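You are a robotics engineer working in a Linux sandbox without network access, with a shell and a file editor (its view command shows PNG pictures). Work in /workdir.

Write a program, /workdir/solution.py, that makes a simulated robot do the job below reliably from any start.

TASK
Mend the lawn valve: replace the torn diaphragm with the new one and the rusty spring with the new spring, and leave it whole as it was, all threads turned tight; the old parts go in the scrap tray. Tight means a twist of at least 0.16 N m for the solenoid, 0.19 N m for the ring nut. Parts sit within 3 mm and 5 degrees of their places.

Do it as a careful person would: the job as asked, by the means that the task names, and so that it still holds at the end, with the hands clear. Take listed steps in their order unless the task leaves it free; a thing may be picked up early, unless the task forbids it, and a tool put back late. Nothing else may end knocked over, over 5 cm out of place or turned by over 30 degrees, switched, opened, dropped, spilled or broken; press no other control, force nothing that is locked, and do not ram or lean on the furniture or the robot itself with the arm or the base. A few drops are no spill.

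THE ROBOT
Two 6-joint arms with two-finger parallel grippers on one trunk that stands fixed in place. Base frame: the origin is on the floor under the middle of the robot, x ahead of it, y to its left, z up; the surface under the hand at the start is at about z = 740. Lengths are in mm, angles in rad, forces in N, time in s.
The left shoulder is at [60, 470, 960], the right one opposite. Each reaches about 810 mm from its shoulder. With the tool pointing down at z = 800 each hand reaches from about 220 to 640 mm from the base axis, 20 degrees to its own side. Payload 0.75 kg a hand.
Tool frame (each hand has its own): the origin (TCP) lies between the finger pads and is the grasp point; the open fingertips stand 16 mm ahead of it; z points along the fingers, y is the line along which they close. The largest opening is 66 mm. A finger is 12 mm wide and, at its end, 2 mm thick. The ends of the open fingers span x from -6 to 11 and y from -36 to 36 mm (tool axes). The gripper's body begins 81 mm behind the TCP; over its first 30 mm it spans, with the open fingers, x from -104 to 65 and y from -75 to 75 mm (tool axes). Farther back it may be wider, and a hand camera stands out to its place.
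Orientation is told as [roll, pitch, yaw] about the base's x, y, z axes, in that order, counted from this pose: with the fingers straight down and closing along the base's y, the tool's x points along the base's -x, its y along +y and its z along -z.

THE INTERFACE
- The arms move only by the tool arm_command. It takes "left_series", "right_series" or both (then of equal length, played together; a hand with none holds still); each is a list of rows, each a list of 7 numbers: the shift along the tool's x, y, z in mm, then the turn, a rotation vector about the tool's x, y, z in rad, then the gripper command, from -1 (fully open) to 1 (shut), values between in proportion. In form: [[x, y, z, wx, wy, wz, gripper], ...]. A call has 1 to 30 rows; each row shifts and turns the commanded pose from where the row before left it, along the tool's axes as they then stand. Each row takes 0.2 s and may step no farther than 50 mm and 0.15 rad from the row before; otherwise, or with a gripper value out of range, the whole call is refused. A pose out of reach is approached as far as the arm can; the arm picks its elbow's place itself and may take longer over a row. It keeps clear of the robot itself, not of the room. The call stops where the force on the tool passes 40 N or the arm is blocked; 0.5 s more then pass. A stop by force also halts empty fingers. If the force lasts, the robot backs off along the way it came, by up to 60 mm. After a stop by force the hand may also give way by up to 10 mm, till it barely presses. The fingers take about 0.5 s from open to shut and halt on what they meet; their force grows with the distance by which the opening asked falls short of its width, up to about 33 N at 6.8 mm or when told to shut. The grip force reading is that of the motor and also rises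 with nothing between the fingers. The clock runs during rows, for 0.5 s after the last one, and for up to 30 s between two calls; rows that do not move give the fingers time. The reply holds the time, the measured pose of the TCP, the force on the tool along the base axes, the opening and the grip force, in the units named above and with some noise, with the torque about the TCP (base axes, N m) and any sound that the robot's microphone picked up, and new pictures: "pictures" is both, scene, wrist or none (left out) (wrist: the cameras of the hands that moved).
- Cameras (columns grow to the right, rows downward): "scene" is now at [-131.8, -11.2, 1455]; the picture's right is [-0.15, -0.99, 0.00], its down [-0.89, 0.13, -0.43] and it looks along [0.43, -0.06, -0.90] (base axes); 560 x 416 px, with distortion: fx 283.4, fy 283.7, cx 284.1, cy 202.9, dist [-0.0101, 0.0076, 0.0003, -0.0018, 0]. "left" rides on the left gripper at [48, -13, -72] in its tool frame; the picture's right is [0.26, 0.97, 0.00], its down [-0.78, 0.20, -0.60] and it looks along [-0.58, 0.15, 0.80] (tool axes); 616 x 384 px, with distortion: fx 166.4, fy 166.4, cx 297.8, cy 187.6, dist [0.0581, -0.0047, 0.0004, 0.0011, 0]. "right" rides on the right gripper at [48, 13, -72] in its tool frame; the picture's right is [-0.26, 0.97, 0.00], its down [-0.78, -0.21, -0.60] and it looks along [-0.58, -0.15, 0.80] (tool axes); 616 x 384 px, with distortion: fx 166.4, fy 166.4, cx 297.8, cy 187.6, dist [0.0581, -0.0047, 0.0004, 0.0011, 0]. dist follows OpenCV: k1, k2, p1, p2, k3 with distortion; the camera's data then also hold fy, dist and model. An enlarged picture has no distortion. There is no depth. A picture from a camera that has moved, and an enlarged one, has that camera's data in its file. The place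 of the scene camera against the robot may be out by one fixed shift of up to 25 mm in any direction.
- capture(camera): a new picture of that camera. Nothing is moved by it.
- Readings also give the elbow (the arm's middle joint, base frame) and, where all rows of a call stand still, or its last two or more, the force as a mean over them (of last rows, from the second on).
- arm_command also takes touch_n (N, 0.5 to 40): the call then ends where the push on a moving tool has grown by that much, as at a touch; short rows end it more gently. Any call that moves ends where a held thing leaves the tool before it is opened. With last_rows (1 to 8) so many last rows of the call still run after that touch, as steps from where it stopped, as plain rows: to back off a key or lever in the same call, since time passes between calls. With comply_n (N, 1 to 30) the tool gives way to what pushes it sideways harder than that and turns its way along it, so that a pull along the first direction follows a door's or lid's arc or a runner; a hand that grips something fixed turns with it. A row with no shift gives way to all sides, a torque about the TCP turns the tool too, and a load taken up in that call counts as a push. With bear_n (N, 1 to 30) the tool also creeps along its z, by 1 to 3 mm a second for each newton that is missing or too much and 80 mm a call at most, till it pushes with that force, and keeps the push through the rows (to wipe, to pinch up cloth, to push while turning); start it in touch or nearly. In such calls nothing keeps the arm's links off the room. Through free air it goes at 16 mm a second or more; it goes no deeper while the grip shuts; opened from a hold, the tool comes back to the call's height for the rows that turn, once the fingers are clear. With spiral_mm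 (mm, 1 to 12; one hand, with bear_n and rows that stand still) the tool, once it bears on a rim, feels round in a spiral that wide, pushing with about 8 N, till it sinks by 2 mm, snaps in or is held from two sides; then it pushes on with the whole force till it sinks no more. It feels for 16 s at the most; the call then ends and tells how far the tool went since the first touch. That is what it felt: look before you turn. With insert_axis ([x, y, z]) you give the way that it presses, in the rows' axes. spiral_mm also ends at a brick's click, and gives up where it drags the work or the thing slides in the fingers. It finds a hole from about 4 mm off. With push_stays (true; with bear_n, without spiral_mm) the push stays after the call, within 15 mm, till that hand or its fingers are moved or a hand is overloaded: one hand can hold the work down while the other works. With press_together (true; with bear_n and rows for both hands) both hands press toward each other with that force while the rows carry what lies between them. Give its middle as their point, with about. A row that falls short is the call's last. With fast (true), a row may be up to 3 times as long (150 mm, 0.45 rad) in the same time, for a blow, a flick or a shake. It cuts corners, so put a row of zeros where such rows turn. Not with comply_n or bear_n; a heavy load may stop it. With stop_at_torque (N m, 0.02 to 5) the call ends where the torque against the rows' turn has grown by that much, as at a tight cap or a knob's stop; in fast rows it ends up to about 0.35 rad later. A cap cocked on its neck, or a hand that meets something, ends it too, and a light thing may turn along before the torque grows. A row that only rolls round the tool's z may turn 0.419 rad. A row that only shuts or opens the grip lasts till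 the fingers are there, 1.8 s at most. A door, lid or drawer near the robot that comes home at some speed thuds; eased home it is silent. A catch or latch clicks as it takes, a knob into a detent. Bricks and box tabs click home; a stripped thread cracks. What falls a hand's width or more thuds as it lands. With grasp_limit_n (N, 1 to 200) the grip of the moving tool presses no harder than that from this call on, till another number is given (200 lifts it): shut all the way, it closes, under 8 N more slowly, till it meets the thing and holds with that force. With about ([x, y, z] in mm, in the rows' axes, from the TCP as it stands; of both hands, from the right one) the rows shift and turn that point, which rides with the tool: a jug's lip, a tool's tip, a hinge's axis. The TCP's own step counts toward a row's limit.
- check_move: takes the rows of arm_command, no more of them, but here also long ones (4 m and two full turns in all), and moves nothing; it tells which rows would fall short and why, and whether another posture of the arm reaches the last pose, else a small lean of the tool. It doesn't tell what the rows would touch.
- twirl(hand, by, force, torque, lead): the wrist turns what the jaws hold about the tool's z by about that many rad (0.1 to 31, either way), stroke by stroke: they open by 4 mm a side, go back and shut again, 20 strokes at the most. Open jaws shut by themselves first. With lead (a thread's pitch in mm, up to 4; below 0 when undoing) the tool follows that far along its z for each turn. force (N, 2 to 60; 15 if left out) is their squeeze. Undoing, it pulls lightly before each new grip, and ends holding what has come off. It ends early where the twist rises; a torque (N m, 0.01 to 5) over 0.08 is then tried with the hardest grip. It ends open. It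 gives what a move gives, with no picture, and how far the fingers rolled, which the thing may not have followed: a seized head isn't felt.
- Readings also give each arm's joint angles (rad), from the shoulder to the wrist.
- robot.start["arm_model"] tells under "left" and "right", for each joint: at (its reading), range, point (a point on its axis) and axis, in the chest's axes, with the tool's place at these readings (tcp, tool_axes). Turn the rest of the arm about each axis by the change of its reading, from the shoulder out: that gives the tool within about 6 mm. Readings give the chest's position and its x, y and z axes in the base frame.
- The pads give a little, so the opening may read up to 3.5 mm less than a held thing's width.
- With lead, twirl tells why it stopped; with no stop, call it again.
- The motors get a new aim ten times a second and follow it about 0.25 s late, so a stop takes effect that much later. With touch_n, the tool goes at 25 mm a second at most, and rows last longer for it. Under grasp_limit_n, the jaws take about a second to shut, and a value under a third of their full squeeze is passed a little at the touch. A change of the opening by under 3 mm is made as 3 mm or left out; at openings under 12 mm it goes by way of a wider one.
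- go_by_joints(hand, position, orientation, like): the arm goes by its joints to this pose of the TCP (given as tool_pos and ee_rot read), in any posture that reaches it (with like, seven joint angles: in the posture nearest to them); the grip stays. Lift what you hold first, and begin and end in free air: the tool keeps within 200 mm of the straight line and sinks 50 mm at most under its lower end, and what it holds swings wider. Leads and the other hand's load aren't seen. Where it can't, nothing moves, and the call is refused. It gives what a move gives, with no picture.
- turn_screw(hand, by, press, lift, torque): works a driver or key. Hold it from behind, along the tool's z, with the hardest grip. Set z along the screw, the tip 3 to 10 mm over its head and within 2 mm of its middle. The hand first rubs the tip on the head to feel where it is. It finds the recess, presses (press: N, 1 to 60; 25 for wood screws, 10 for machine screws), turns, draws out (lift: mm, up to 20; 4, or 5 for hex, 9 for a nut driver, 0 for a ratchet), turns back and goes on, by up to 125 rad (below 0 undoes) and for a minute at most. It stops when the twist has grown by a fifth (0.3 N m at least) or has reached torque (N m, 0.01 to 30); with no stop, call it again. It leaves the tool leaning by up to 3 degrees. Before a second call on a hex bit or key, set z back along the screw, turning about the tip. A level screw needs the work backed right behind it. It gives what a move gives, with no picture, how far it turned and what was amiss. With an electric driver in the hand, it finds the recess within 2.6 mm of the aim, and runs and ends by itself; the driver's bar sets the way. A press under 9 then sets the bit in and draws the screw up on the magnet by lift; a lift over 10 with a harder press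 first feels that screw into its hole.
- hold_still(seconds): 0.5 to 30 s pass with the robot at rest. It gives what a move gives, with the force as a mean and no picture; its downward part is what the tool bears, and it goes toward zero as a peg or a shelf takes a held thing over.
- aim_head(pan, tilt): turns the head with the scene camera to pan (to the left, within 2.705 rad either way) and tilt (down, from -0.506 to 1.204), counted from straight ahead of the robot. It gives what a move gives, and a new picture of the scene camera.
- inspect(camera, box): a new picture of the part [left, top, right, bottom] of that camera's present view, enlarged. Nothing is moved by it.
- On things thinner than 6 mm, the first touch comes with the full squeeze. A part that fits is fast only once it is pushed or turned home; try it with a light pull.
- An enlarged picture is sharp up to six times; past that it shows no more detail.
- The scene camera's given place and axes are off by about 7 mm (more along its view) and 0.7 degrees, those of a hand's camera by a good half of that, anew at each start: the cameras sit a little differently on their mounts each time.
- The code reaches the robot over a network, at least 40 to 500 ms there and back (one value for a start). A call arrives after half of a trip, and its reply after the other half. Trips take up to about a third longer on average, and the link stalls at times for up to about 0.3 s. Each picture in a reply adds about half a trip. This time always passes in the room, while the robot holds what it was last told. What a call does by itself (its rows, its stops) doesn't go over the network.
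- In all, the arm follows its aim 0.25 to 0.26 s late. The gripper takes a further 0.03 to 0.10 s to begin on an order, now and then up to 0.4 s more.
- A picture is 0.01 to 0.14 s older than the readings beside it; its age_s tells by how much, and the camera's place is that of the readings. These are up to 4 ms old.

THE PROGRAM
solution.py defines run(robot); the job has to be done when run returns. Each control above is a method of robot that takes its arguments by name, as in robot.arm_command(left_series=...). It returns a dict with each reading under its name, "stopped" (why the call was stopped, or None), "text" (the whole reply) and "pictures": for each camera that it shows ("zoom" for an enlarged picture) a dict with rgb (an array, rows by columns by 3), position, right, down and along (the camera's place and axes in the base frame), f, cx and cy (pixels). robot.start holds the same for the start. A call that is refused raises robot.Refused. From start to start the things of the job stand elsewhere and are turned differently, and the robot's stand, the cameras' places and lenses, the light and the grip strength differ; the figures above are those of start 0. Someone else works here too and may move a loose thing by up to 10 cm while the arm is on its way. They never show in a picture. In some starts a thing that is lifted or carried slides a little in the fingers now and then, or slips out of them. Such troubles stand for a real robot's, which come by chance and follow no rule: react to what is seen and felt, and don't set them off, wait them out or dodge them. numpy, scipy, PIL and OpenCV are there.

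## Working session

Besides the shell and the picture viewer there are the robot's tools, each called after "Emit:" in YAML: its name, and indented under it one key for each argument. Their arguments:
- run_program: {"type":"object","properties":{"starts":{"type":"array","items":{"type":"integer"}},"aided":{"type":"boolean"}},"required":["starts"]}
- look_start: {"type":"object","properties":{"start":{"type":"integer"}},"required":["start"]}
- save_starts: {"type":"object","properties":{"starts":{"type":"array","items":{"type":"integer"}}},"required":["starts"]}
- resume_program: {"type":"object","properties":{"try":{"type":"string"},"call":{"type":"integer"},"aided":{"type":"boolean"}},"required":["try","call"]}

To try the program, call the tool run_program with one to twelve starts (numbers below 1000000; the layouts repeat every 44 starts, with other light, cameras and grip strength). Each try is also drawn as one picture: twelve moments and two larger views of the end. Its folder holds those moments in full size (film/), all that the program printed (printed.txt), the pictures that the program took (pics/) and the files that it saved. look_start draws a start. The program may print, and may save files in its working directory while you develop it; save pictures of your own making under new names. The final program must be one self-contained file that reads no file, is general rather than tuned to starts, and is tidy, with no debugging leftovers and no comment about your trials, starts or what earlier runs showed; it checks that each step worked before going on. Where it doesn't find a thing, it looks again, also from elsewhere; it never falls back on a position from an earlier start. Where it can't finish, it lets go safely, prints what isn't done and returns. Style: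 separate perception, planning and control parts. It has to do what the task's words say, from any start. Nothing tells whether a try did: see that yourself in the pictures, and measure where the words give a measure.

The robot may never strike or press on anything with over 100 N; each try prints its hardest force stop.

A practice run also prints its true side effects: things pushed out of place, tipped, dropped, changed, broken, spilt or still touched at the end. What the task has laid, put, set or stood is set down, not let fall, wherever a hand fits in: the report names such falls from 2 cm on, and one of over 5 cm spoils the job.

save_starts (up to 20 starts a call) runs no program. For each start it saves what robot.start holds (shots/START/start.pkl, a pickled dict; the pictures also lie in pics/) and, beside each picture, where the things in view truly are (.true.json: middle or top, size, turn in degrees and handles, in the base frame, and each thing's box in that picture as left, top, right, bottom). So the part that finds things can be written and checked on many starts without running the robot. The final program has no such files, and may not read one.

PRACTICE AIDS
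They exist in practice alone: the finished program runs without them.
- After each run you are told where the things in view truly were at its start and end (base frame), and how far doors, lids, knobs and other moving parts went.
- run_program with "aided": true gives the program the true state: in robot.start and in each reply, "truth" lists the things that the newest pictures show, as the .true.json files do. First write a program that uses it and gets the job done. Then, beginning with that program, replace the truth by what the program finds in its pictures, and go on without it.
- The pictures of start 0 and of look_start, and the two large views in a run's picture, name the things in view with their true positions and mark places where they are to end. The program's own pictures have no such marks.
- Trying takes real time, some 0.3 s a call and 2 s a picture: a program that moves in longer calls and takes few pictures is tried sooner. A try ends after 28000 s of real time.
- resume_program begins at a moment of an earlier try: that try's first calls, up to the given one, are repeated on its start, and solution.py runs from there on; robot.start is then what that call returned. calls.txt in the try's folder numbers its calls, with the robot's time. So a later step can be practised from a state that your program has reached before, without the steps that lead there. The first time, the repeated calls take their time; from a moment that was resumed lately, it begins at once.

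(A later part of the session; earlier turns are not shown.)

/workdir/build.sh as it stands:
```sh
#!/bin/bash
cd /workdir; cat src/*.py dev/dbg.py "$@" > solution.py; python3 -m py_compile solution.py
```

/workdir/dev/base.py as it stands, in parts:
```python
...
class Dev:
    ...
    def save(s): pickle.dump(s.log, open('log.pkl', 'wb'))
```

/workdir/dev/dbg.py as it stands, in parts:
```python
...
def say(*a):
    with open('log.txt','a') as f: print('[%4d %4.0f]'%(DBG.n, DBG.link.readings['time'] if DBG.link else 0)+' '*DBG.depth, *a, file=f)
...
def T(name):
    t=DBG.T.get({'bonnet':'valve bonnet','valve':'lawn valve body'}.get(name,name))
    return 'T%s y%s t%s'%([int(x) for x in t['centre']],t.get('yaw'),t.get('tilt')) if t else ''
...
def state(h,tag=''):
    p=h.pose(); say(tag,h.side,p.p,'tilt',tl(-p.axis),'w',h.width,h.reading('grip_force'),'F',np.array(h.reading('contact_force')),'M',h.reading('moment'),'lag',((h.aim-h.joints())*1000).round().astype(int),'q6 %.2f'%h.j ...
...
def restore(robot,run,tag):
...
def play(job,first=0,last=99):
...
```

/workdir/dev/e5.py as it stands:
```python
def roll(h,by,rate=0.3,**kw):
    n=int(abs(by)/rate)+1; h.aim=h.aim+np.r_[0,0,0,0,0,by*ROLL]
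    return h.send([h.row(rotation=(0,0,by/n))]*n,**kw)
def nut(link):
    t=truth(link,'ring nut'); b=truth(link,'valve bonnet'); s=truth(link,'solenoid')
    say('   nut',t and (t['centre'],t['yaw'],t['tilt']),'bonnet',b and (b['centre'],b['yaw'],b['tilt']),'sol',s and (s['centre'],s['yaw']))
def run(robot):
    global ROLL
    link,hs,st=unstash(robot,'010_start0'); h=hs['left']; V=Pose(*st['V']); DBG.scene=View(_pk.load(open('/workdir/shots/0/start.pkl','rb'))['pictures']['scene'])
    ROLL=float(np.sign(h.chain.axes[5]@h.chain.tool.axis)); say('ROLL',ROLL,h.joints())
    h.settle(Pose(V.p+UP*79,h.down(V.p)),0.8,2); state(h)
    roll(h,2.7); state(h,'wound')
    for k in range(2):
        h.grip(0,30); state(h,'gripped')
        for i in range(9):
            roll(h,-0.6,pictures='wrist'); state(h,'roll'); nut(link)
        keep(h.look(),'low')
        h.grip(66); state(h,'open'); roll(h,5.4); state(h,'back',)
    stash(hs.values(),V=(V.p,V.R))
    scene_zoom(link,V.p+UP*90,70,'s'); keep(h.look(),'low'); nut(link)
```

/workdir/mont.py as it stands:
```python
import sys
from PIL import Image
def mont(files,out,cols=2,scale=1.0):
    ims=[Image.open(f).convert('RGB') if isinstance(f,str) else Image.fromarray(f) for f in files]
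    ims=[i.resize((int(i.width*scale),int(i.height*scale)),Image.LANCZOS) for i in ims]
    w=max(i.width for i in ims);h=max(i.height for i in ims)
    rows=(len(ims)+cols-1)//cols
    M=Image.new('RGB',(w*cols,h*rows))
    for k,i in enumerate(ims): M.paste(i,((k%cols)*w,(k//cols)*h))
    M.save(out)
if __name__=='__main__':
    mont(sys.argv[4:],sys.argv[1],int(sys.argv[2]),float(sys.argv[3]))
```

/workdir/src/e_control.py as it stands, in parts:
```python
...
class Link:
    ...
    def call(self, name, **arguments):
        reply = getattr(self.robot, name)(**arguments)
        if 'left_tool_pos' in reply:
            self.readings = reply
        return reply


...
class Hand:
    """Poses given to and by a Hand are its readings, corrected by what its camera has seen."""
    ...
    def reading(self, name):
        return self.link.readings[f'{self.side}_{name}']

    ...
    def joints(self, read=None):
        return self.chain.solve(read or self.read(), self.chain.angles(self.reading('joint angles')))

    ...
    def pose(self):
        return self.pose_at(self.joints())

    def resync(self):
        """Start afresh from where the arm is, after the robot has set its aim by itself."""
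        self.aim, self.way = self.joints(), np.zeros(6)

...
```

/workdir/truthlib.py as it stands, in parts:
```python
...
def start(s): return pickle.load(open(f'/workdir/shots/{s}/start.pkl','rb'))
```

Emit:
run_program:
  starts: [0]
  aided: true

```text
start 0: the program ran to its end; ended at 674 s after 464 calls; force stops 0; side effects: sv spring old is still touched; picture: runs/022_start0/film.png
truly, at the start (base frame, mm): lawn valve body middle [305.0, -13.0, 775.0], turned -59.0 degrees; new diaphragm middle [427.0, 162.0, 750.0], turned 12.0 degrees; new spring middle [284.0, 215.0, 760.0], turned -118.0 degrees; valve bonnet middle [305.0, -13.0, 823.0], turned -59.0 degrees; solenoid middle [305.0, -13.0, 856.0], turned -59.0 degrees; ring nut middle [305.0, -13.0, 810.0], turned -59.0 degrees; scrap top [379.0, -317.0, 744.0], turned -100.0 degrees; scrap tray middle [379.0, -317.0, 754.0], turned -100.0 degrees; diffuser middle [210.0, -200.0, 752.0], turned -79.0 degrees; valve spares board middle [304.0, 281.0, 744.0], turned -77.0 degrees; leaflet middle [667.0, -93.0, 873.0], turned -90.0 degrees; diffuser middle [410.0, -520.0, 752.0], turned -4.0 degrees
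truly, at the end (base frame, mm): lawn valve body middle [295.0, 20.0, 775.0], turned -38.0 degrees; new diaphragm middle [427.0, 162.0, 750.0], turned 12.0 degrees; new spring middle [285.0, 214.0, 760.0], turned -118.0 degrees; valve bonnet middle [531.0, 215.0, 759.0], turned 58.0 degrees; solenoid middle [531.0, 215.0, 792.0], turned 58.0 degrees; ring nut middle [386.0, 272.0, 756.0], turned -177.0 degrees; torn diaphragm middle [294.0, 22.0, 819.0], turned -38.0 degrees; rusty spring middle [292.0, 464.0, 983.0], turned 73.0 degrees; scrap top [379.0, -317.0, 744.0], turned -100.0 degrees; scrap tray middle [379.0, -317.0, 754.0], turned -100.0 degrees; diffuser middle [410.0, -520.0, 752.0], turned -4.0 degrees; diffuser middle [210.0, -200.0, 752.0], turned -79.0 degrees; valve spares board middle [305.0, 280.0, 744.0], turned -77.0 degrees; carbon mini cartridge middle [530.0, -560.0, 783.0], turned 10.0 degrees; leaflet middle [667.0, -93.0, 873.0], turned -90.0 degrees
Trying again: the left arm was stopped: stopped in row 9 (left hand): the held thing left the tool; the commanded pose is now the measured one.
Trying again: the valve is not where it was.
Trying again: the scrap tray is out of reach.
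Trying again: the scrap tray is out of reach.
FAILED step 5 scrap the rusty spring Trouble('the scrap tray is out of reach')
```

```bash
cd /workdir && cut -c1-200 runs/022_start0/log.txt | head -120
```

```text
[   0    0] #### step 0 find the valve
[   4    7] whole [317.3 -22.7 752.7] tilt [-0.  -1.5] share 0.95 T[305, -13, 775] y-59.0 t0
[   4    7] > introduce right 
[   8   12]  whole [309.6  -2.5 741.9] tilt [ 1.4 -1.5] share 1.00 T[305, -13, 775] y-59.0 t0
[  14   22] > introduce left 
[  19   32]  whole [327.1  -4.4 738.2] tilt [ 2.7 -4.9] share 0.97 T[305, -13, 775] y-59.0 t0
[  25   42] === stash 1 at call 25
[  25   42] #### step 1 find the spares and the scrap tray
[  25   42] > find_tray
[  30   50] > find new diaphragm
[  33   54]  fit_part new diaphragm 1 [429.7 167.7 747. ] d [ 3.7  1.7 -4.2] tilt [ 0.1 -0.7] share 1.00 132 T[427, 162, 750] y12.0 t0
[  33   54] > find new spring
[  36   57]  fit_part new spring 1 [288.6 223.7 750.2] d [ 0.6  1.7 -3. ] tilt [-0.  -0.2] share 0.73 64 T[284, 215, 760] y-118.0 t0
[  36   57] === stash 2 at call 36
[  36   57] #### step 2 take the measure of the valve
[  38   64] plate [302.3  -7.3 741.7] d [-1.6  0.6] yaw 120.4 share 0.68 94 T[305, -13, 775] y-59.0 t0
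[  43   71] plate [303.3  -8.4 743. ] d [-1.  -0.5] yaw 120.5 share 0.97 92 T[305, -13, 775] y-59.0 t0
[  43   71] plate [306.3  -6.4 743. ] d [2.  1.5] yaw 120.4 share 1.00 89 T[305, -13, 775] y-59.0 t0
[  43   71] sighted [304.8  -7.4 743. ] twist [-5.4 -0.5] mount [ 52.4 -16.8 -73.2] [-0.   0.7  0.1] dist 545
[  43   71] === stash 3 at call 43
[  43   71] #### step 3 take off the ring nut
[  43   71] > take_out ring nut
[  43   71]  > unscrew_nut
[  47   81]   plate [305.2  -7.1 743. ] d [0.4 0.2] yaw 120.4 share 0.99 93 T[305, -13, 775] y-59.0 t0
[  49   84]   plate [304.   -6.7 743. ] d [-1.1  0.5] yaw 120.6 share 0.85 67 T[305, -13, 775] y-59.0 t0
[  57   96]   gripped left [303.5  -5.8 821.8] tilt [-0.   0.2] w 58.3 32.6 F [-0.9  1.6 -0.2] M [-0.01, -0.22, 0.27] lag [  0 -15   9   4   3  -5] q6 -2.75
[  67  111]   plate [303.7  -6.5 743. ] d [-0.3  0.2] yaw 120.6 share 0.75 57 T[305, -13, 775] y-59.0 t0
[  71  118]   gripped left [303.7  -6.2 825.2] tilt [-0.   0.1] w 58.3 33.4 F [-2.5  3.3  0.1] M [-0.05, -0.1, 0.03] lag [  1 -11   6   1   3   0] q6 -2.75
[  83  136]   plate [303.9  -6.7 743. ] d [ 0.2 -0.2] yaw 120.6 share 0.75 56 T[305, -13, 775] y-59.0 t0
[  99  156]   settle took 12
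[ 100  159]   gripped left [304.3  -6.7 827.5] tilt [-0.1  0.2] w 58.3 32.9 F [0.  1.1 1.4] M [0.02, 0.17, -0.02] lag [ -1 -11  11  -1  -7  -1] q6 -2.74
[ 106  170]   plate [303.8  -6.6 743. ] d [-0.1  0.2] yaw 120.6 share 0.79 58 T[305, -13, 775] y-59.0 t0
[ 122  191]   gripped left [303.8  -6.4 831.4] tilt [-0.1  0. ] w 58.3 32.5 F [ 2.6 -4.1  0.7] M [-0.02, 0.06, 0.0] lag [ 1 -6  6  0  8  1] q6 -2.75
[ 131  206]   plate [303.8  -6.7 743. ] d [ 0.  -0.1] yaw 120.6 share 0.85 60 T[305, -13, 775] y-59.0 t0
[ 141  218]   settle took 10
[ 144  223]   gripped left [304.3  -6.5 832.5] tilt [0.1 0. ] w 58.3 32.8 F [ 1.6 -4.3  0. ] M [0.11, -0.09, 0.02] lag [  1 -14   5   1   8  -3] q6 -2.75
[ 145  226]   STOPPED arm_command stopped in row 9 (left hand): the held thing left the tool; the commanded pose is now the measured one
[ 145  226]   TROUBLE in unscrew_nut the left arm was stopped: stopped in row 9 (left hand): the held thing left the tool; the commanded pose is now the measured one
[ 148  231] > take_out ring nut
[ 148  231]  > unscrew_nut
[ 150  236]   plate [300.1 -11.2 743. ] d [-3.8 -4.5] yaw 121.7 share 0.11 91 T[295, 20, 775] y-38.0 t0
[ 150  236]   > find_valve
[ 154  242]    plate [293.9  25.8 743. ] d [-6.1  5.8] yaw 141.5 share 1.00 85 T[295, 20, 775] y-38.0 t0
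[ 156  247]   plate [295.6  27.1 743. ] d [1.8 1.3] yaw 142.3 share 0.65 92 T[295, 20, 775] y-38.0 t0
[ 158  249]   plate [295.1  27.3 743. ] d [-0.5  0.2] yaw 142.4 share 0.65 66 T[295, 20, 775] y-38.0 t0
[ 170  266]   gripped left [294.4  25.9 821.9] tilt [-0.1 -0. ] w 57.4 32.6 F [ 0.9 -1.9  0. ] M [0.12, 0.1, 0.04] lag [  2 -23  -8   2   2   0] q6 -2.75
[ 178  280]   plate [294.6  27.5 743. ] d [-0.5  0.2] yaw 142.2 share 0.73 56 T[295, 20, 775] y-38.0 t0
[ 192  299]   gripped left [293.9  26.9 827.2] tilt [ 0.1 -0.2] w 57.4 32.7 F [ 1.1 -0.5  0.2] M [0.05, 0.08, 0.02] lag [  2 -20  -7  -1  -1  -1] q6 -2.74
[ 196  308]   plate [294.6  27.2 743. ] d [-0.  -0.3] yaw 142.1 share 0.73 56 T[295, 20, 775] y-38.0 t0
[ 198  312]   gripped left [293.7  26.4 827.8] tilt [-0.1 -0.1] w 57.4 33.0 F [ 1.6 -3.1  0.2] M [-0.01, -0.06, 0.07] lag [  2 -18  -8   1   2   0] q6 -2.75
[ 204  323]   plate [294.5  27.4 743. ] d [-0.1  0.2] yaw 142.2 share 0.67 58 T[295, 20, 775] y-38.0 t0
[ 209  331]   gripped left [294.   26.8 831.7] tilt [-0.2 -0.2] w 57.4 33.2 F [ 1.6 -4.2 -0.5] M [0.1, 0.07, -0.01] lag [  1 -17 -12   0   7   1] q6 -2.75
[ 219  345]  fit_held ring nut pinch [-0.2  0.1 11.8] d [-2.2  0.1  0.8] lean 0.0 was -0.5 share 0.97 112 w 57.4 T[293, 24, 921] y-54.0 t1
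[ 219  345] places ring nut [[376, 280], [296, 328], [536, 228], [524, 244]]
[ 219  345] > set_down left 
[ 228  362]  lowered short 23.3 in 4 calls, off [ 4.4 -2.9]
[ 228  362]   left [379.9 277.4 773. ] tilt [-0.7 -0.8] w 57.4 33.1 F [-4.1  2.3 11.5] M [-0.05, 0.35, -0.02] lag [  0  -1  -8   0 -10   0] q6 0.07
[ 230  365] === stash 4 at call 230
[ 230  365] #### step 4 take off the bonnet
[ 230  365] > take_out bonnet
[ 233  371]  plate [296.   27.4 743. ] d [1.5 0. ] yaw 142.3 share 0.66 92 T[295, 20, 775] y-38.0 t0
[ 235  373]  plate [295.5  27.2 743. ] d [-0.5 -0.3] yaw 142.4 share 0.65 89 T[295, 20, 775] y-38.0 t0
[ 243  384]  gripped left [294.   25.7 863.6] tilt [ 0.  -0.2] w 26.6 33.3 F [-1.3  3.2  0.9] M [-0.08, 0.03, -0.01] lag [ -3 -22 -12   3  -2   8] q6 -1.11
[ 247  389]  fit_held bonnet pinch [ 0.2  0.  13.1] d [-1.9  0.   1.5] lean -0.5 was 0.1 share 1.00 114 w 26.6 T[293, 22, 892] y-40.0 t0
[ 247  389] places bonnet [[528, 224], [308, 380], [404, 400], [420, 396]]
[ 247  389] > set_down left 
[ 258  406]  lowered short 14.9 in 7 calls, off [ 2.7 -3.3]
[ 258  406]   left [529.9 220.7 802. ] tilt [-0.1 -1.5] w 26.6 33.2 F [-2.3  2.3  5.2] M [-0.09, -0.04, 0.09] lag [ -3 -12  -2   2  -4   0] q6 0.01
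[ 260  409] === stash 5 at call 260
[ 260  409] #### step 5 scrap the rusty spring
[ 260  409] > take_out rusty spring
[ 263  415]  plate [295.9  27.7 743. ] d [0.4 0.5] yaw 141.7 share 0.64 94 T[295, 20, 775] y-38.0 t0
[ 265  418]  plate [294.6  27.  743. ] d [-1.2 -0.8] yaw 142.4 share 0.59 66 T[295, 20, 775] y-38.0 t0
[ 265  418]  TROUBLE in take_out the valve is not where it was
[ 267  421] > take_out rusty spring
[ 269  423]  plate [295.9  27.8 743. ] d [0.  0.1] yaw 141.9 share 0.63 92 T[295, 20, 775] y-38.0 t0
[ 271  425]  plate [294.9  27.6 743. ] d [-0.9 -0.3] yaw 142.2 share 0.63 70 T[295, 20, 775] y-38.0 t0
[ 274  431]  gripped left [293.4  26.9 831. ] tilt [-0.2  0. ] w 19.8 9.5 F [ 0.5 -1.   0. ] M [0.02, -0.06, 0.0] lag [ -1 -18 -10   0   2  -2] q6 -1.11
[ 279  437]  fit_held rusty spring pinch [-0.1 -0.1 11.7] d [-1.6 -0.1  0.7] lean 2.2 was -0.1 share 0.87 54 w 19.8 T[293, 21, 919] y-39.0 t0
[ 279  437] places rusty spring [[240, -76], [444, 60], [356, 112], [332, 148]]
[ 279  437] > set_down left 
[ 294  457]  lowered short 12.6 in 9 calls, off [ 0.8 -3.4]
[ 294  457]   left [240.4 -79.3 766.3] tilt [-0.  -2.4] w 19.8 9.5 F [-1.5  4.9  2.5] M [-0.04, 0.02, 0.03] lag [  2 -17  -6   2  -3   0] q6 -1.83
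[ 296  461] > pick rusty spring right
[ 297  461]  check_move: short by 78.0 mm and 0.611 rad; no clear posture reaches the last pose from here; it does with the tool turned by [0.367, 0.367, 0.035] rad about the base axes)
[ 298  461]  check_move: t hand would fall short: row 4, 5, 6 (row 4: the arm would meet the other arm; short by 51.0 mm and 0.367 rad; no clear posture reaches the last pose from here)
[ 299  461]  check_move:  short by 86.0 mm and 0.75 rad; no clear posture reaches the last pose from here; it does with the tool turned by [0.262, 0.454, 0.035] rad about the base axes)
[ 300  461]  check_move: hort by 31.0 mm and 0.209 rad; no clear posture reaches the last pose from here; it does with the tool turned by [-0.262, 0.454, 0.087] rad about the base axes)
[ 301  461]  check_move: short by 57.0 mm and 0.436 rad; no clear posture reaches the last pose from here; it does with the tool turned by [-0.367, 0.367, 0.07] rad about the base axes)
[ 302  461]  check_move:  short by 83.0 mm and 0.698 rad; no clear posture reaches the last pose from here; it does with the tool turned by [0.506, 0.14, -0.07] rad about the base axes)
[ 303  461]  check_move: hort by 39.0 mm and 0.244 rad; no clear posture reaches the last pose from here; it does with the tool turned by [-0.122, 0.506, 0.087] rad about the base axes)
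[ 304  461]  check_move: short by 100.0 mm and 0.07 rad; no clear posture reaches the last pose from here; it does with the tool turned by [-0.367, 0.367, 0.07] rad about the base axes)
[ 305  461]  check_move: short by 95.0 mm and 0.873 rad; no clear posture reaches the last pose from here; it does with the tool turned by [0.454, 0.262, -0.07] rad about the base axes)
[ 306  461]  check_move:  short by 38.0 mm and 0.244 rad; no clear posture reaches the last pose from here; it does with the tool turned by [0.14, 0.227, 0.017] rad about the base axes)
[ 307  461]  check_move:  short by 31.0 mm and 0.209 rad; no clear posture reaches the last pose from here; it does with the tool turned by [0.07, 0.244, 0.017] rad about the base axes)
[ 308  461]  check_move: m; short by 46.0 mm and 0.262 rad; no clear posture reaches the last pose from here; it does with the tool turned by [0.0, 0.244, 0.07] rad about the base axes)
[ 308  461]  grasp right None cost 0.33 12 checks
[ 309  461]  grasp left (array([238.8, -79.4, 765.6]), 'tilt', array([0., 0.]), 'roll -1.9') cost 0.31 1 checks
[ 314  474]  fit_part rusty spring 2 [240.6 -79.1 753.2] d [-0.2  0.3  0.1] tilt [-0.3 -0.4] share 0.92 128 T[242, -85, 751] y-91.0 t0
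[ 324  490]  gripped left [238.6 -76.4 764.7] tilt [ 0.5 -0.4] w 19.8 10.4 F [-1.2  3.6 -0.7] M [-0.06, -0.02, 0.0] lag [  1 -24 -13  -2   2  -3] q6 -1.85
[ 327  494]  fit_held rusty spring pinch [ 2.2 -0.1 10.4] d [ 0.2 -0.1  0.4] lean 2.4 was 0.1 share 0.75 55 w 19.8 T[240, -79, 918] y-92.0 t2
[ 327  494] > find_tray
[ 331  504] > set_down left 
[ 332  506] places rusty spring [[240, -76], [444, 60], [356, 112], [332, 148]]
[ 332  506] > set_down left 
[ 346  529]  lowered short 9.4 in 9 calls, off [ 0.1 -0.6]
[ 346  529]   left [237.5 -76.9 761.7] tilt [ 0.8 -2.3] w 19.8 10.3 F [ 1.8 -9.   3.1] M [0.06, 0.09, 0.1] lag [ -3 -12  -7  -1  -2  -2] q6 -1.84
[ 348  532] > pick rusty spring right
[ 349  532]  check_move: short by 79.0 mm and 0.611 rad; no clear posture reaches the last pose from here; it does with the tool turned by [0.367, 0.367, 0.017] rad about the base axes)
[ 350  532]  check_move: t hand would fall short: row 4, 5, 6 (row 4: the arm would meet the other arm; short by 53.0 mm and 0.384 rad; no clear posture reaches the last pose from here)
[ 351  532]  check_move:  short by 88.0 mm and 0.75 rad; no clear posture reaches the last pose from here; it does with the tool turned by [0.262, 0.454, 0.017] rad about the base axes)
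[ 352  532]  check_move: short by 99.0 mm and 0.052 rad; no clear posture reaches the last pose from here; it does with the tool turned by [-0.367, 0.367, 0.07] rad about the base axes)
[ 353  532]  check_move: short by 38.0 mm and 0.244 rad; no clear posture reaches the last pose from here; it does with the tool turned by [-0.14, 0.506, 0.087] rad about the base axes)
[ 354  532]  check_move: short by 32.0 mm and 0.227 rad; no clear posture reaches the last pose from here; it does with the tool turned by [-0.262, 0.454, 0.07] rad about the base axes)
[ 355  532]  check_move: short by 61.0 mm and 0.471 rad; no clear posture reaches the last pose from here; it does with the tool turned by [-0.367, 0.367, 0.07] rad about the base axes)
[ 356  532]  check_move: short by 83.0 mm and 0.698 rad; no clear posture reaches the last pose from here; it does with the tool turned by [0.506, 0.14, -0.087] rad about the base axes)
[ 357  532]  check_move: hort by 96.0 mm and 0.873 rad; no clear posture reaches the last pose from here; it does with the tool turned by [0.454, 0.262, -0.087] rad about the base axes)
[ 358  532]  check_move: m; short by 46.0 mm and 0.262 rad; no clear posture reaches the last pose from here; it does with the tool turned by [0.0, 0.244, 0.07] rad about the base axes)
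[ 359  532]  check_move: short by 91.0 mm and 0.349 rad; no clear posture reaches the last pose from here; it does with the tool turned by [0.367, 0.367, 0.017] rad about the base axes)
[ 360  532]  check_move: m; short by 37.0 mm and 0.227 rad; no clear posture reaches the last pose from here; it does with the tool turned by [0.14, 0.227, 0.0] rad about the base axes)
```

View /workdir/runs/022_start0/film.png

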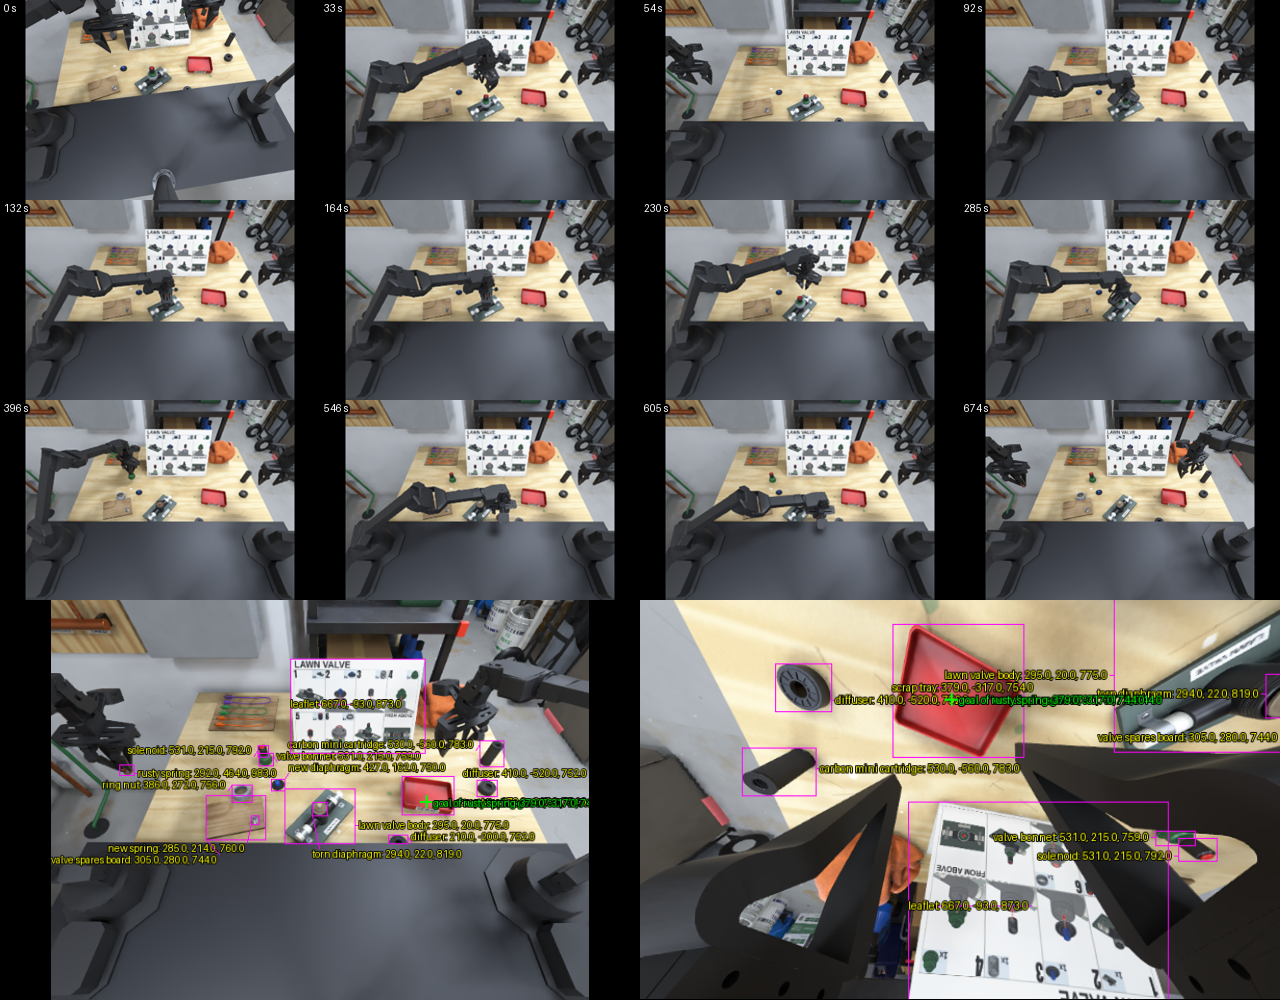

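```bash
cd /workdir && cat dev/e6.py | head -30; grep -h -i "nut" runs/014_start0/printed.txt | head -20 | cut -c1-200
cat > dev/e13.py <<'E'
_roll=Hand.roll
def roll(self,by,rate=0.4,**o):
    r=_roll(self,by,rate,**o)
    if self.opening==0:
        state(self,'stroke %.1f'%by); self.link.call('capture',camera=self.side); say('   nut',T('ring nut'),'valve',T('valve'))
    return r
Hand.roll=roll
def run(robot):
    job=restore(robot,'022_start0',3)
    play(job,3,3)
E
./build.sh dev/e13.py
```

```text
exec(open('/workdir/dev/e5.py').read().split('def run')[0])
def run(robot):
    global ROLL
    link,hs,st=unstash(robot,'011_start0'); h=hs['left']; V=Pose(*st['V']); DBG.scene=View(_pk.load(open('/workdir/shots/0/start.pkl','rb'))['pictures']['scene'])
    ROLL=-1
    for k in range(3):
        h.grip(0,30); state(h,'gripped')
        z0=h.pose().p[2]; aim=h.aim.copy(); h.move(h.pose().shifted(UP*8)); state(h,'pull'); nut(link)
        if h.pose().p[2]>z0+4: break
        for i in range(9):
            roll(h,-0.6,pictures='wrist'); state(h,'roll'); nut(link)
            if h.pose().p[2]>z0+6: break
        else:
            a=aim.copy(); a[5]=h.aim[5]; h.drive(a); h.grip(66); state(h,'open'); roll(h,5.4); state(h,'back',); continue
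        break
    keep(h.look(),'free')
    R=h.pose().R
    for z in (95,110,130,150,175):
        h.settle(Pose(V.p+UP*z,R),1.5,4); state(h,'up'); keep(h.look(h.pose().at([[x,y,z] for x in(-32,32) for y in(-32,32) for z in(-8,16)]),2),'nut'); 
    scene_zoom(link,V.p+UP*120,80,'s')
    stash(hs.values(),V=(V.p,V.R))
[ 17   206s]    T: valve bonnet [302.0, -12.0, 823.0] y-60.0 t0 | ring nut [302.0, -12.0, 818.0] y-105.0 t0
[ 19   209s]    T: ring nut [302.0, -12.0, 819.0] y-3.0 t0
[ 21   212s]    T: ring nut [303.0, -12.0, 820.0] y100.0 t0
[ 23   214s]    T: ring nut [302.0, -11.0, 820.0] y-156.0 t1
[ 25   216s]    T: lawn valve body [302.0, -12.0, 775.0] y-60.0 t0 | ring nut [302.0, -10.0, 829.0] y-156.0 t1
[ 27   218s]    T: lawn valve body [302.0, -12.0, 775.0] y-60.0 t0 | valve bonnet [302.0, -11.0, 823.0] y-60.0 t0 | ring nut [303.0, -11.0, 851.0] y-156.0 t1
[ 30   221s]    T: lawn valve body [302.0, -12.0, 775.0] y-60.0 t0 | valve bonnet [302.0, -11.0, 823.0] y-60.0 t0 | ring nut [304.0, -11.0, 872.0] y-157.0 t1
[ 33   224s]    T: lawn valve body [302.0, -12.0, 775.0] y-60.0 t0 | valve bonnet [302.0, -11.0, 823.0] y-60.0 t0 | ring nut [304.0, -11.0, 897.0] y-157.0 t1
[ 36   228s]    T: lawn valve body [302.0, -12.0, 775.0] y-60.0 t0 | valve bonnet [302.0, -11.0, 823.0] y-60.0 t0 | ring nut [303.0, -10.0, 933.0] y-156.0 t1
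[ 46   245s]    T: ring nut [402.0, 87.0, 750.0] y65.0 t0
[ 48   247s]    T: ring nut [402.0, 87.0, 750.0] y65.0 t0
```

Emit:
resume_program:
  try: "022_start0"
  call: 43
  aided: true

```text
start 0: the program ran to its end; ended at 246 s after 115 calls; force stops 0; side effects: none; picture: runs/023_start0/film.png
truly, at the start (base frame, mm): lawn valve body middle [305.0, -13.0, 775.0], turned -59.0 degrees; new diaphragm middle [427.0, 162.0, 750.0], turned 12.0 degrees; new spring middle [284.0, 215.0, 760.0], turned -118.0 degrees; valve bonnet middle [305.0, -13.0, 823.0], turned -59.0 degrees; solenoid middle [305.0, -13.0, 856.0], turned -59.0 degrees; ring nut middle [305.0, -13.0, 810.0], turned -59.0 degrees; scrap top [379.0, -317.0, 744.0], turned -100.0 degrees; scrap tray middle [379.0, -317.0, 754.0], turned -100.0 degrees; diffuser middle [210.0, -200.0, 752.0], turned -79.0 degrees; valve spares board middle [304.0, 281.0, 744.0], turned -77.0 degrees; leaflet middle [667.0, -93.0, 873.0], turned -90.0 degrees; diffuser middle [410.0, -520.0, 752.0], turned -4.0 degrees
truly, at the end (base frame, mm): lawn valve body middle [305.0, -13.0, 775.0], turned -59.0 degrees; new diaphragm middle [427.0, 162.0, 750.0], turned 12.0 degrees; new spring middle [285.0, 215.0, 760.0], turned -118.0 degrees; valve bonnet middle [305.0, -13.0, 823.0], turned -59.0 degrees; solenoid middle [305.0, -13.0, 856.0], turned -59.0 degrees; ring nut middle [382.0, 273.0, 756.0], turned -52.0 degrees; scrap top [379.0, -317.0, 744.0], turned -100.0 degrees; valve spares board middle [305.0, 281.0, 744.0], turned -77.0 degrees; diffuser middle [410.0, -520.0, 752.0], turned -4.0 degrees; scrap tray middle [379.0, -317.0, 754.0], turned -100.0 degrees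; carbon mini cartridge middle [530.0, -560.0, 783.0], turned 10.0 degrees; orange lead middle [722.0, 312.0, 752.0]; orange plug middle [704.0, 413.0, 755.0], turned -139.0 degrees; diffuser middle [210.0, -200.0, 752.0], turned -79.0 degrees; orange plug middle [740.0, 413.0, 755.0], turned -56.0 degrees; green lead middle [790.0, 312.0, 752.0]
steps done at 246 s, 158 calls
```

```bash
cd /workdir && cut -c1-200 runs/023_start0/log.txt | head -50
```

```text
[  43   71] #### step 3 take off the ring nut
[  43   71] > take_out ring nut
[  43   71]  > unscrew_nut
[  47   81]   plate [304.8  -7.1 743. ] d [-0.   0.3] yaw 120.4 share 1.00 93 T[305, -13, 775] y-59.0 t0
[  49   84]   plate [304.3  -6.6 743. ] d [-0.5  0.4] yaw 120.6 share 0.82 65 T[305, -13, 775] y-59.0 t0
[  59   98]   gripped left [304.6  -7.1 822.5] tilt [0.  0.2] w 58.1 33.1 F [ 1.6 -4.2  0. ] M [0.09, -0.14, 0.2] lag [ -1 -18  13  -2  -1  -5] q6 -2.75
[  60  101]   stroke -5.5 left [304.5  -7.3 824.9] tilt [0.  0.1] w 58.1 32.6 F [ 2.5 -4.9  2.9] M [0.15, -0.34, -0.08] lag [  1 -14  13  -4  -3  18] q6 2.73
[  61  101]      nut T[305, -13, 813] y-105.0 t0 valve T[305, -13, 775] y-59.0 t0
[  71  114]   settle took 9
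[  73  117]   plate [303.5  -6.6 743. ] d [-0.8 -0. ] yaw 120.6 share 0.73 56 T[305, -13, 775] y-59.0 t0
[  77  124]   gripped left [304.1  -6.7 824.5] tilt [0.1 0.2] w 58.3 33.0 F [0.  0.8 2.2] M [-0.09, 0.2, -0.01] lag [  0 -13  11   0  -4  -1] q6 -2.75
[  78  128]   stroke -5.5 left [304.6  -6.6 827. ] tilt [ 0.2 -0.1] w 58.3 33.2 F [-4.8  8.3 -0.7] M [0.07, -0.38, -0.17] lag [ 2 -9 12 -6 -9 18] q6 2.73
[  79  128]      nut T[305, -13, 816] y-151.0 t0 valve T[305, -13, 775] y-59.0 t0
[  85  137]   plate [303.6  -6.7 743. ] d [ 0.1 -0. ] yaw 120.6 share 0.77 56 T[305, -13, 775] y-59.0 t0
[  96  151]   settle took 11
[ 102  159]   gripped left [303.7  -6.3 829.8] tilt [-0.3 -0. ] w 58.3 32.8 F [ 0.2 -0.9  0.7] M [0.24, -0.12, 0.07] lag [  1 -11   3  -1  -1  -5] q6 -2.75
[ 103  163]   stroke -5.5 left [304.7  -6.3 831.9] tilt [-0.  -0.2] w 58.3 32.7 F [-4.7  9.2  0.4] M [0.0, -0.79, -0.12] lag [  1 -11  12  -5 -11  15] q6 2.73
[ 104  163]      nut T[305, -13, 818] y164.0 t0 valve T[305, -13, 775] y-59.0 t0
[ 108  169]   plate [303.6  -6.7 743. ] d [-0. -0.] yaw 120.6 share 0.76 58 T[305, -13, 775] y-59.0 t0
[ 114  179]   gripped left [303.4  -6.  831.4] tilt [-0.   0.3] w 58.3 33.0 F [-0.1  0.3  0.4] M [0.05, -0.09, -0.06] lag [  0 -12  12   1  -3  -1] q6 -2.75
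[ 115  183]   stroke -5.5 left [304.6  -5.5 832.4] tilt [-0.1  0.2] w 58.3 33.3 F [ 0.3 -0.3  0.5] M [0.07, -0.02, -0.07] lag [ -2 -10  12   1  -2  13] q6 2.74
[ 116  183]      nut T[305, -13, 819] y118.0 t0 valve T[305, -13, 775] y-59.0 t0
[ 125  196]   plate [304.   -6.8 743. ] d [ 0.3 -0.1] yaw 120.6 share 0.88 59 T[305, -13, 775] y-59.0 t0
[ 134  207]   settle took 9
[ 137  212]   gripped left [303.7  -6.8 831. ] tilt [ 0.1 -0.2] w 58.3 33.3 F [ 0.5  1.3 -0.1] M [-0.05, -0.11, -0.06] lag [  0 -19   8   3   2   4] q6 -2.75
[ 138  216]   stroke -5.5 left [304.4  -6.7 831.6] tilt [ 0.2 -0.4] w 58.3 32.9 F [ 0.5 -2.1 -0.2] M [-0.03, 0.0, -0.1] lag [  0 -19   9   1   1   4] q6 2.75
[ 139  216]      nut T[305, -13, 820] y73.0 t0 valve T[305, -13, 775] y-59.0 t0
[ 148  227]  fit_held ring nut pinch [-0.5  0.1 11.8] d [-2.1  0.1  0.8] lean 0.1 was -0.5 share 0.99 112 w 58.3 T[303, -12, 923] y73.0 t0
[ 148  227] places ring nut [[376, 280], [536, 228], [444, 48], [332, 160]]
[ 148  227] > set_down left 
[ 156  242]  lowered short 23.1 in 4 calls, off [ 0.8 -2.4]
[ 156  242]   left [376.3 278.  772.9] tilt [-0.9  0.1] w 58.3 32.4 F [0.6 0.3 7.1] M [-0.23, -0.09, 0.11] lag [ 8 -2 11 22  7  7] q6 0.03
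[ 158  246] === stash 4 at call 158
```

```bash
cd /workdir && cat > dev/e13.py <<'E'
def run(robot):
    job=restore(robot,'022_start0',3); h=job.worker
    say(robot.start['text'][:200]); state(h)
    for c in ('left','scene'):
        r=job.link.call('capture',camera=c); say('   nut',T('ring nut'),'valve',T('valve'),T('bonnet'))
        _Im.fromarray(r['pictures'][c]['rgb']).save(c+'.png')
E
./build.sh dev/e13.py; sed -n '140,149p' runs/022_start0/calls.txt
```

```text
140 216.7 s arm_command
141 217.9 s arm_command
142 219.8 s arm_command
143 220.9 s arm_command
144 223.2 s arm_command
145 226.2 s arm_command
146 227.9 s arm_command
147 229.7 s arm_command
148 231.0 s go_by_joints
149 236.1 s arm_command
```

Emit:
resume_program:
  try: "022_start0"
  call: 145
  aided: true

```text
start 0: the program ran to its end; ended at 228 s after 2 calls; force stops 0; side effects: sv nut is still touched; picture: runs/024_start0/film.png
truly, at the start (base frame, mm): lawn valve body middle [305.0, -13.0, 775.0], turned -59.0 degrees; new diaphragm middle [427.0, 162.0, 750.0], turned 12.0 degrees; new spring middle [284.0, 215.0, 760.0], turned -118.0 degrees; valve bonnet middle [305.0, -13.0, 823.0], turned -59.0 degrees; solenoid middle [305.0, -13.0, 856.0], turned -59.0 degrees; ring nut middle [305.0, -13.0, 810.0], turned -59.0 degrees; scrap top [379.0, -317.0, 744.0], turned -100.0 degrees; scrap tray middle [379.0, -317.0, 754.0], turned -100.0 degrees; diffuser middle [210.0, -200.0, 752.0], turned -79.0 degrees; valve spares board middle [304.0, 281.0, 744.0], turned -77.0 degrees; leaflet middle [667.0, -93.0, 873.0], turned -90.0 degrees; diffuser middle [410.0, -520.0, 752.0], turned -4.0 degrees
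truly, at the end (base frame, mm): lawn valve body middle [295.0, 20.0, 775.0], turned -38.0 degrees; new diaphragm middle [427.0, 162.0, 750.0], turned 12.0 degrees; new spring middle [284.0, 215.0, 760.0], turned -118.0 degrees; valve bonnet middle [295.0, 20.0, 823.0], turned -39.0 degrees; solenoid middle [295.0, 20.0, 856.0], turned -39.0 degrees; ring nut middle [295.0, 20.0, 819.0], turned 113.0 degrees; scrap top [379.0, -317.0, 744.0], turned -100.0 degrees; diffuser middle [210.0, -200.0, 752.0], turned -79.0 degrees; diffuser middle [410.0, -520.0, 752.0], turned -4.0 degrees; valve spares board middle [304.0, 281.0, 744.0], turned -77.0 degrees; scrap tray middle [379.0, -317.0, 754.0], turned -100.0 degrees; carbon mini cartridge middle [530.0, -560.0, 783.0], turned 10.0 degrees; leaflet middle [667.0, -93.0, 873.0], turned -90.0 degrees
```

```bash
cd /workdir && cut -c1-250 runs/024_start0/log.txt; python3 mont.py view/a.png 2 1 runs/024_start0/left.png runs/024_start0/scene.png
```

```text
[  43  226] time: 226.2
left_tool_pos: [327.4, -7.9, 828.8]
left_ee_rot: [0.082, -0.061, -0.543]
left_contact_force: [1.4, -1.6, 1.0]
left_moment: [0.08, -0.05, 0.06]
left_gripper_width: 0.0
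left_grip_force: 24.7
[  43  226]  left [324.1  -0.5 833.9] tilt [-0.5 -1. ] w 0.0 24.7 F [ 1.4 -1.6  1. ] M [0.08, -0.05, 0.06] lag [ -45  -65 -134   14  228 1062] q6 0.59
[  44  226]    nut T[295, 20, 819] y113.0 t0 valve T[295, 20, 775] y-38.0 t0 T[295, 20, 823] y-39.0 t0
[  45  226]    nut T[295, 20, 819] y113.0 t0 valve T[295, 20, 775] y-38.0 t0 T[295, 20, 823] y-39.0 t0
```

View /workdir/view/a.png

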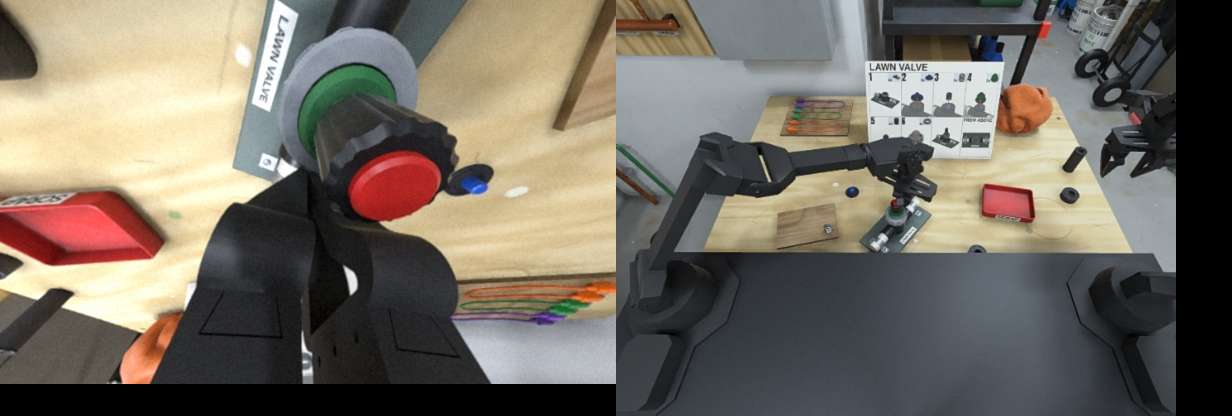

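```bash
cd /workdir && cat > dev/e13.py <<'E'
def run(robot):
    job=restore(robot,'022_start0',3); h=job.worker; h.resync(); h.opening=0
    def peek(k):
        r=job.link.call('capture',camera='left'); state(h); say('   nut',T('ring nut'),'valve',T('valve'))
        _Im.fromarray(r['pictures']['left']['rgb']).save('p%02d.png'%k)
    peek(0)
    for k in range(7):
        job.link.call('arm_command',left_series=[[0,0,0,0,0,-5.5/14,1]]*2); peek(k+1)
E
./build.sh dev/e13.py
```

```text
(no output)
```

Emit:
resume_program:
  try: "022_start0"
  call: 144
  aided: true

```text
start 0: the program ran to its end; ended at 241 s after 15 calls; force stops 0; side effects: sv solenoid is still touched; picture: runs/025_start0/film.png
truly, at the start (base frame, mm): lawn valve body middle [305.0, -13.0, 775.0], turned -59.0 degrees; new diaphragm middle [427.0, 162.0, 750.0], turned 12.0 degrees; new spring middle [284.0, 215.0, 760.0], turned -118.0 degrees; valve bonnet middle [305.0, -13.0, 823.0], turned -59.0 degrees; solenoid middle [305.0, -13.0, 856.0], turned -59.0 degrees; ring nut middle [305.0, -13.0, 810.0], turned -59.0 degrees; scrap top [379.0, -317.0, 744.0], turned -100.0 degrees; scrap tray middle [379.0, -317.0, 754.0], turned -100.0 degrees; diffuser middle [210.0, -200.0, 752.0], turned -79.0 degrees; valve spares board middle [304.0, 281.0, 744.0], turned -77.0 degrees; leaflet middle [667.0, -93.0, 873.0], turned -90.0 degrees; diffuser middle [410.0, -520.0, 752.0], turned -4.0 degrees
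truly, at the end (base frame, mm): lawn valve body middle [309.0, -37.0, 776.0], turned -49.0 degrees; new diaphragm middle [427.0, 162.0, 750.0], turned 12.0 degrees; new spring middle [284.0, 215.0, 760.0], turned -118.0 degrees; valve bonnet middle [310.0, -36.0, 825.0], turned -57.0 degrees; solenoid middle [312.0, -35.0, 858.0], turned -57.0 degrees; ring nut middle [309.0, -37.0, 820.0], turned 99.0 degrees; scrap top [379.0, -317.0, 744.0], turned -100.0 degrees; diffuser middle [210.0, -200.0, 752.0], turned -79.0 degrees; diffuser middle [410.0, -520.0, 752.0], turned -4.0 degrees; scrap tray middle [379.0, -317.0, 754.0], turned -100.0 degrees; valve spares board middle [304.0, 281.0, 744.0], turned -77.0 degrees; carbon mini cartridge middle [530.0, -560.0, 783.0], turned 10.0 degrees; leaflet middle [667.0, -93.0, 873.0], turned -90.0 degrees
```

```bash
cd /workdir && cut -c1-250 runs/025_start0/log.txt; python3 mont.py view/a.png 3 0.75 runs/025_start0/p0[0-5].png
```

```text
[  44  223]  left [304.2  -6.6 832.7] tilt [0.1 0. ] w 58.3 33.5 F [ 2.7 -5.1  0.9] M [0.11, -0.05, 0.05] lag [0 0 0 0 0 0] q6 -2.75
[  44  223]    nut T[305, -13, 819] y118.0 t0 valve T[305, -13, 775] y-59.0 t0
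[  46  226]  left [303.5  -6.9 832.8] tilt [ 0.3 -0.3] w 57.6 31.4 F [ 1.4  1.1 -0.1] M [-0.16, -0.06, -1.27] lag [   4    0    0   -7   -1 -737] q6 -2.01
[  46  226]    nut T[305, -13, 819] y120.0 t0 valve T[305, -13, 775] y-59.0 t0
[  48  228]  left [312.7   4.8 832.6] tilt [1.9 0.1] w 50.2 32.6 F [1.2 5.4 4.1] M [0.27, 0.05, -0.61] lag [  -18     1    -4   -14   -27 -1546] q6 -1.21
[  48  228]    nut T[301, -14, 819] y129.0 t0 valve T[301, -14, 775] y-50.0 t0
[  49  231] STOPPED arm_command stopped in row 2 (left hand): the held thing left the tool; the commanded pose is now the measured one
[  50  231]  left [308.5   4.2 833.9] tilt [2.  0.5] w 0.0 17.1 F [-0.4  1.1  0.5] M [-0.16, -0.08, 0.01] lag [  -13     5    -7    -7   -33 -2324] q6 -0.43
[  50  231]    nut T[307, -37, 819] y108.0 t0 valve T[307, -37, 775] y-50.0 t0
[  52  233]  left [292.7   1.1 835.1] tilt [2.8 1.1] w 0.0 18.1 F [-7.1  4.   8.6] M [-0.78, -0.75, -0.36] lag [   15    11   -14    -1   -48 -3090] q6 0.34
[  52  233]    nut T[307, -38, 819] y108.0 t0 valve T[307, -38, 775] y-49.0 t0
[  54  236]  left [274.1  -9.9 834.7] tilt [2.  1.5] w 0.0 17.8 F [-12.    2.9   2.9] M [0.09, -0.6, -0.38] lag [   50    10   -11    13   -40 -3875] q6 1.12
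[  54  236]    nut T[307, -38, 819] y108.0 t0 valve T[307, -38, 775] y-49.0 t0
[  56  238]  left [274.6 -15.5 838.7] tilt [0.9 1. ] w 0.0 17.9 F [-7.2 -2.7  4.3] M [0.22, -0.3, -0.24] lag [   53    11     0    13   -31 -4667] q6 1.91
[  56  238]    nut T[315, -31, 824] y108.0 t7 valve T[311, -35, 780] y-49.0 t7
[  58  240]  left [276.  -15.  838.2] tilt [0.6 1. ] w 0.0 17.6 F [-7.7 -5.7  4.7] M [0.29, -0.43, -0.36] lag [   49    13    -6    14   -22 -5445] q6 2.69
[  58  240]    nut T[309, -37, 820] y99.0 t1 valve T[309, -37, 776] y-49.0 t1
```

View /workdir/view/a.png

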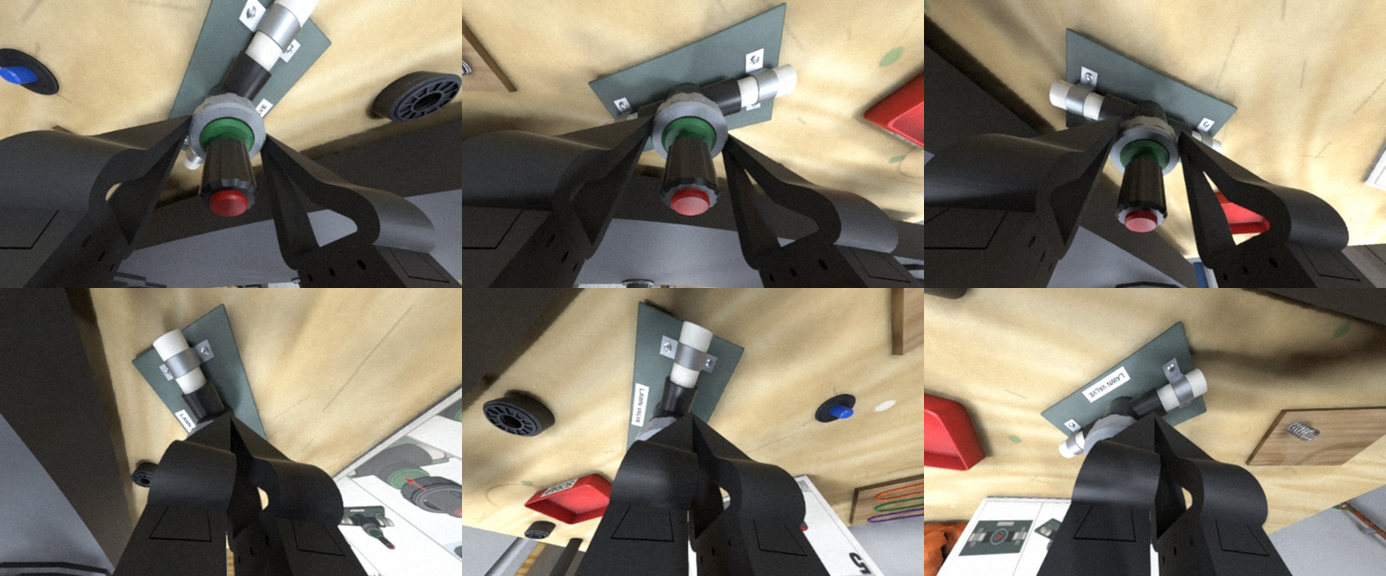

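```bash
cd /workdir && cat > dev/e13.py <<'E'
def run(robot):
    job=restore(robot,'022_start0',3); h=job.worker; h.resync(); h.opening=0
    def peek(tag):
        r=job.link.call('capture',camera='left'); p=h.pose(); say(tag,p.p,'w',h.width,'F',np.array(h.reading('contact_force')),'M',h.reading('moment'),'q6 %.2f'%h.joints()[5],'nut',T('ring nut'),'valve',T('valve'))
    def go(rows): job.link.call('arm_command',left_series=rows)
    peek('start')
    go([[0,0,0,0,0,-5.5/14,1]]*8); peek('8')
    for k in range(6):
        go([[0,0,0,0,0,-5.5/14,1]]); peek(k+9)
    for k in range(7):
        go([[0,0,-3,0,0,0,1]]); peek('up %d'%(3*k+3))
E
./build.sh dev/e13.py
```

```text
(no output)
```

Emit:
resume_program:
  try: "022_start0"
  call: 122
  aided: true

```text
start 0: the program ran to its end; ended at 218 s after 29 calls; force stops 0; side effects: sv nut is still touched; picture: runs/026_start0/film.png
truly, at the start (base frame, mm): lawn valve body middle [305.0, -13.0, 775.0], turned -59.0 degrees; new diaphragm middle [427.0, 162.0, 750.0], turned 12.0 degrees; new spring middle [284.0, 215.0, 760.0], turned -118.0 degrees; valve bonnet middle [305.0, -13.0, 823.0], turned -59.0 degrees; solenoid middle [305.0, -13.0, 856.0], turned -59.0 degrees; ring nut middle [305.0, -13.0, 810.0], turned -59.0 degrees; scrap top [379.0, -317.0, 744.0], turned -100.0 degrees; scrap tray middle [379.0, -317.0, 754.0], turned -100.0 degrees; diffuser middle [210.0, -200.0, 752.0], turned -79.0 degrees; valve spares board middle [304.0, 281.0, 744.0], turned -77.0 degrees; leaflet middle [667.0, -93.0, 873.0], turned -90.0 degrees; diffuser middle [410.0, -520.0, 752.0], turned -4.0 degrees
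truly, at the end (base frame, mm): lawn valve body middle [305.0, -13.0, 775.0], turned -59.0 degrees; new diaphragm middle [427.0, 162.0, 750.0], turned 12.0 degrees; new spring middle [284.0, 215.0, 760.0], turned -118.0 degrees; valve bonnet middle [304.0, -10.0, 826.0], turned -59.0 degrees; solenoid middle [301.0, -6.0, 859.0], turned -59.0 degrees; ring nut middle [304.0, -10.0, 828.0], turned 119.0 degrees; scrap top [379.0, -317.0, 744.0], turned -100.0 degrees; diffuser middle [210.0, -200.0, 752.0], turned -79.0 degrees; diffuser middle [410.0, -520.0, 752.0], turned -4.0 degrees; valve spares board middle [304.0, 281.0, 744.0], turned -77.0 degrees; scrap tray middle [379.0, -317.0, 754.0], turned -100.0 degrees; carbon mini cartridge middle [530.0, -560.0, 783.0], turned 10.0 degrees; leaflet middle [667.0, -93.0, 873.0], turned -90.0 degrees
```

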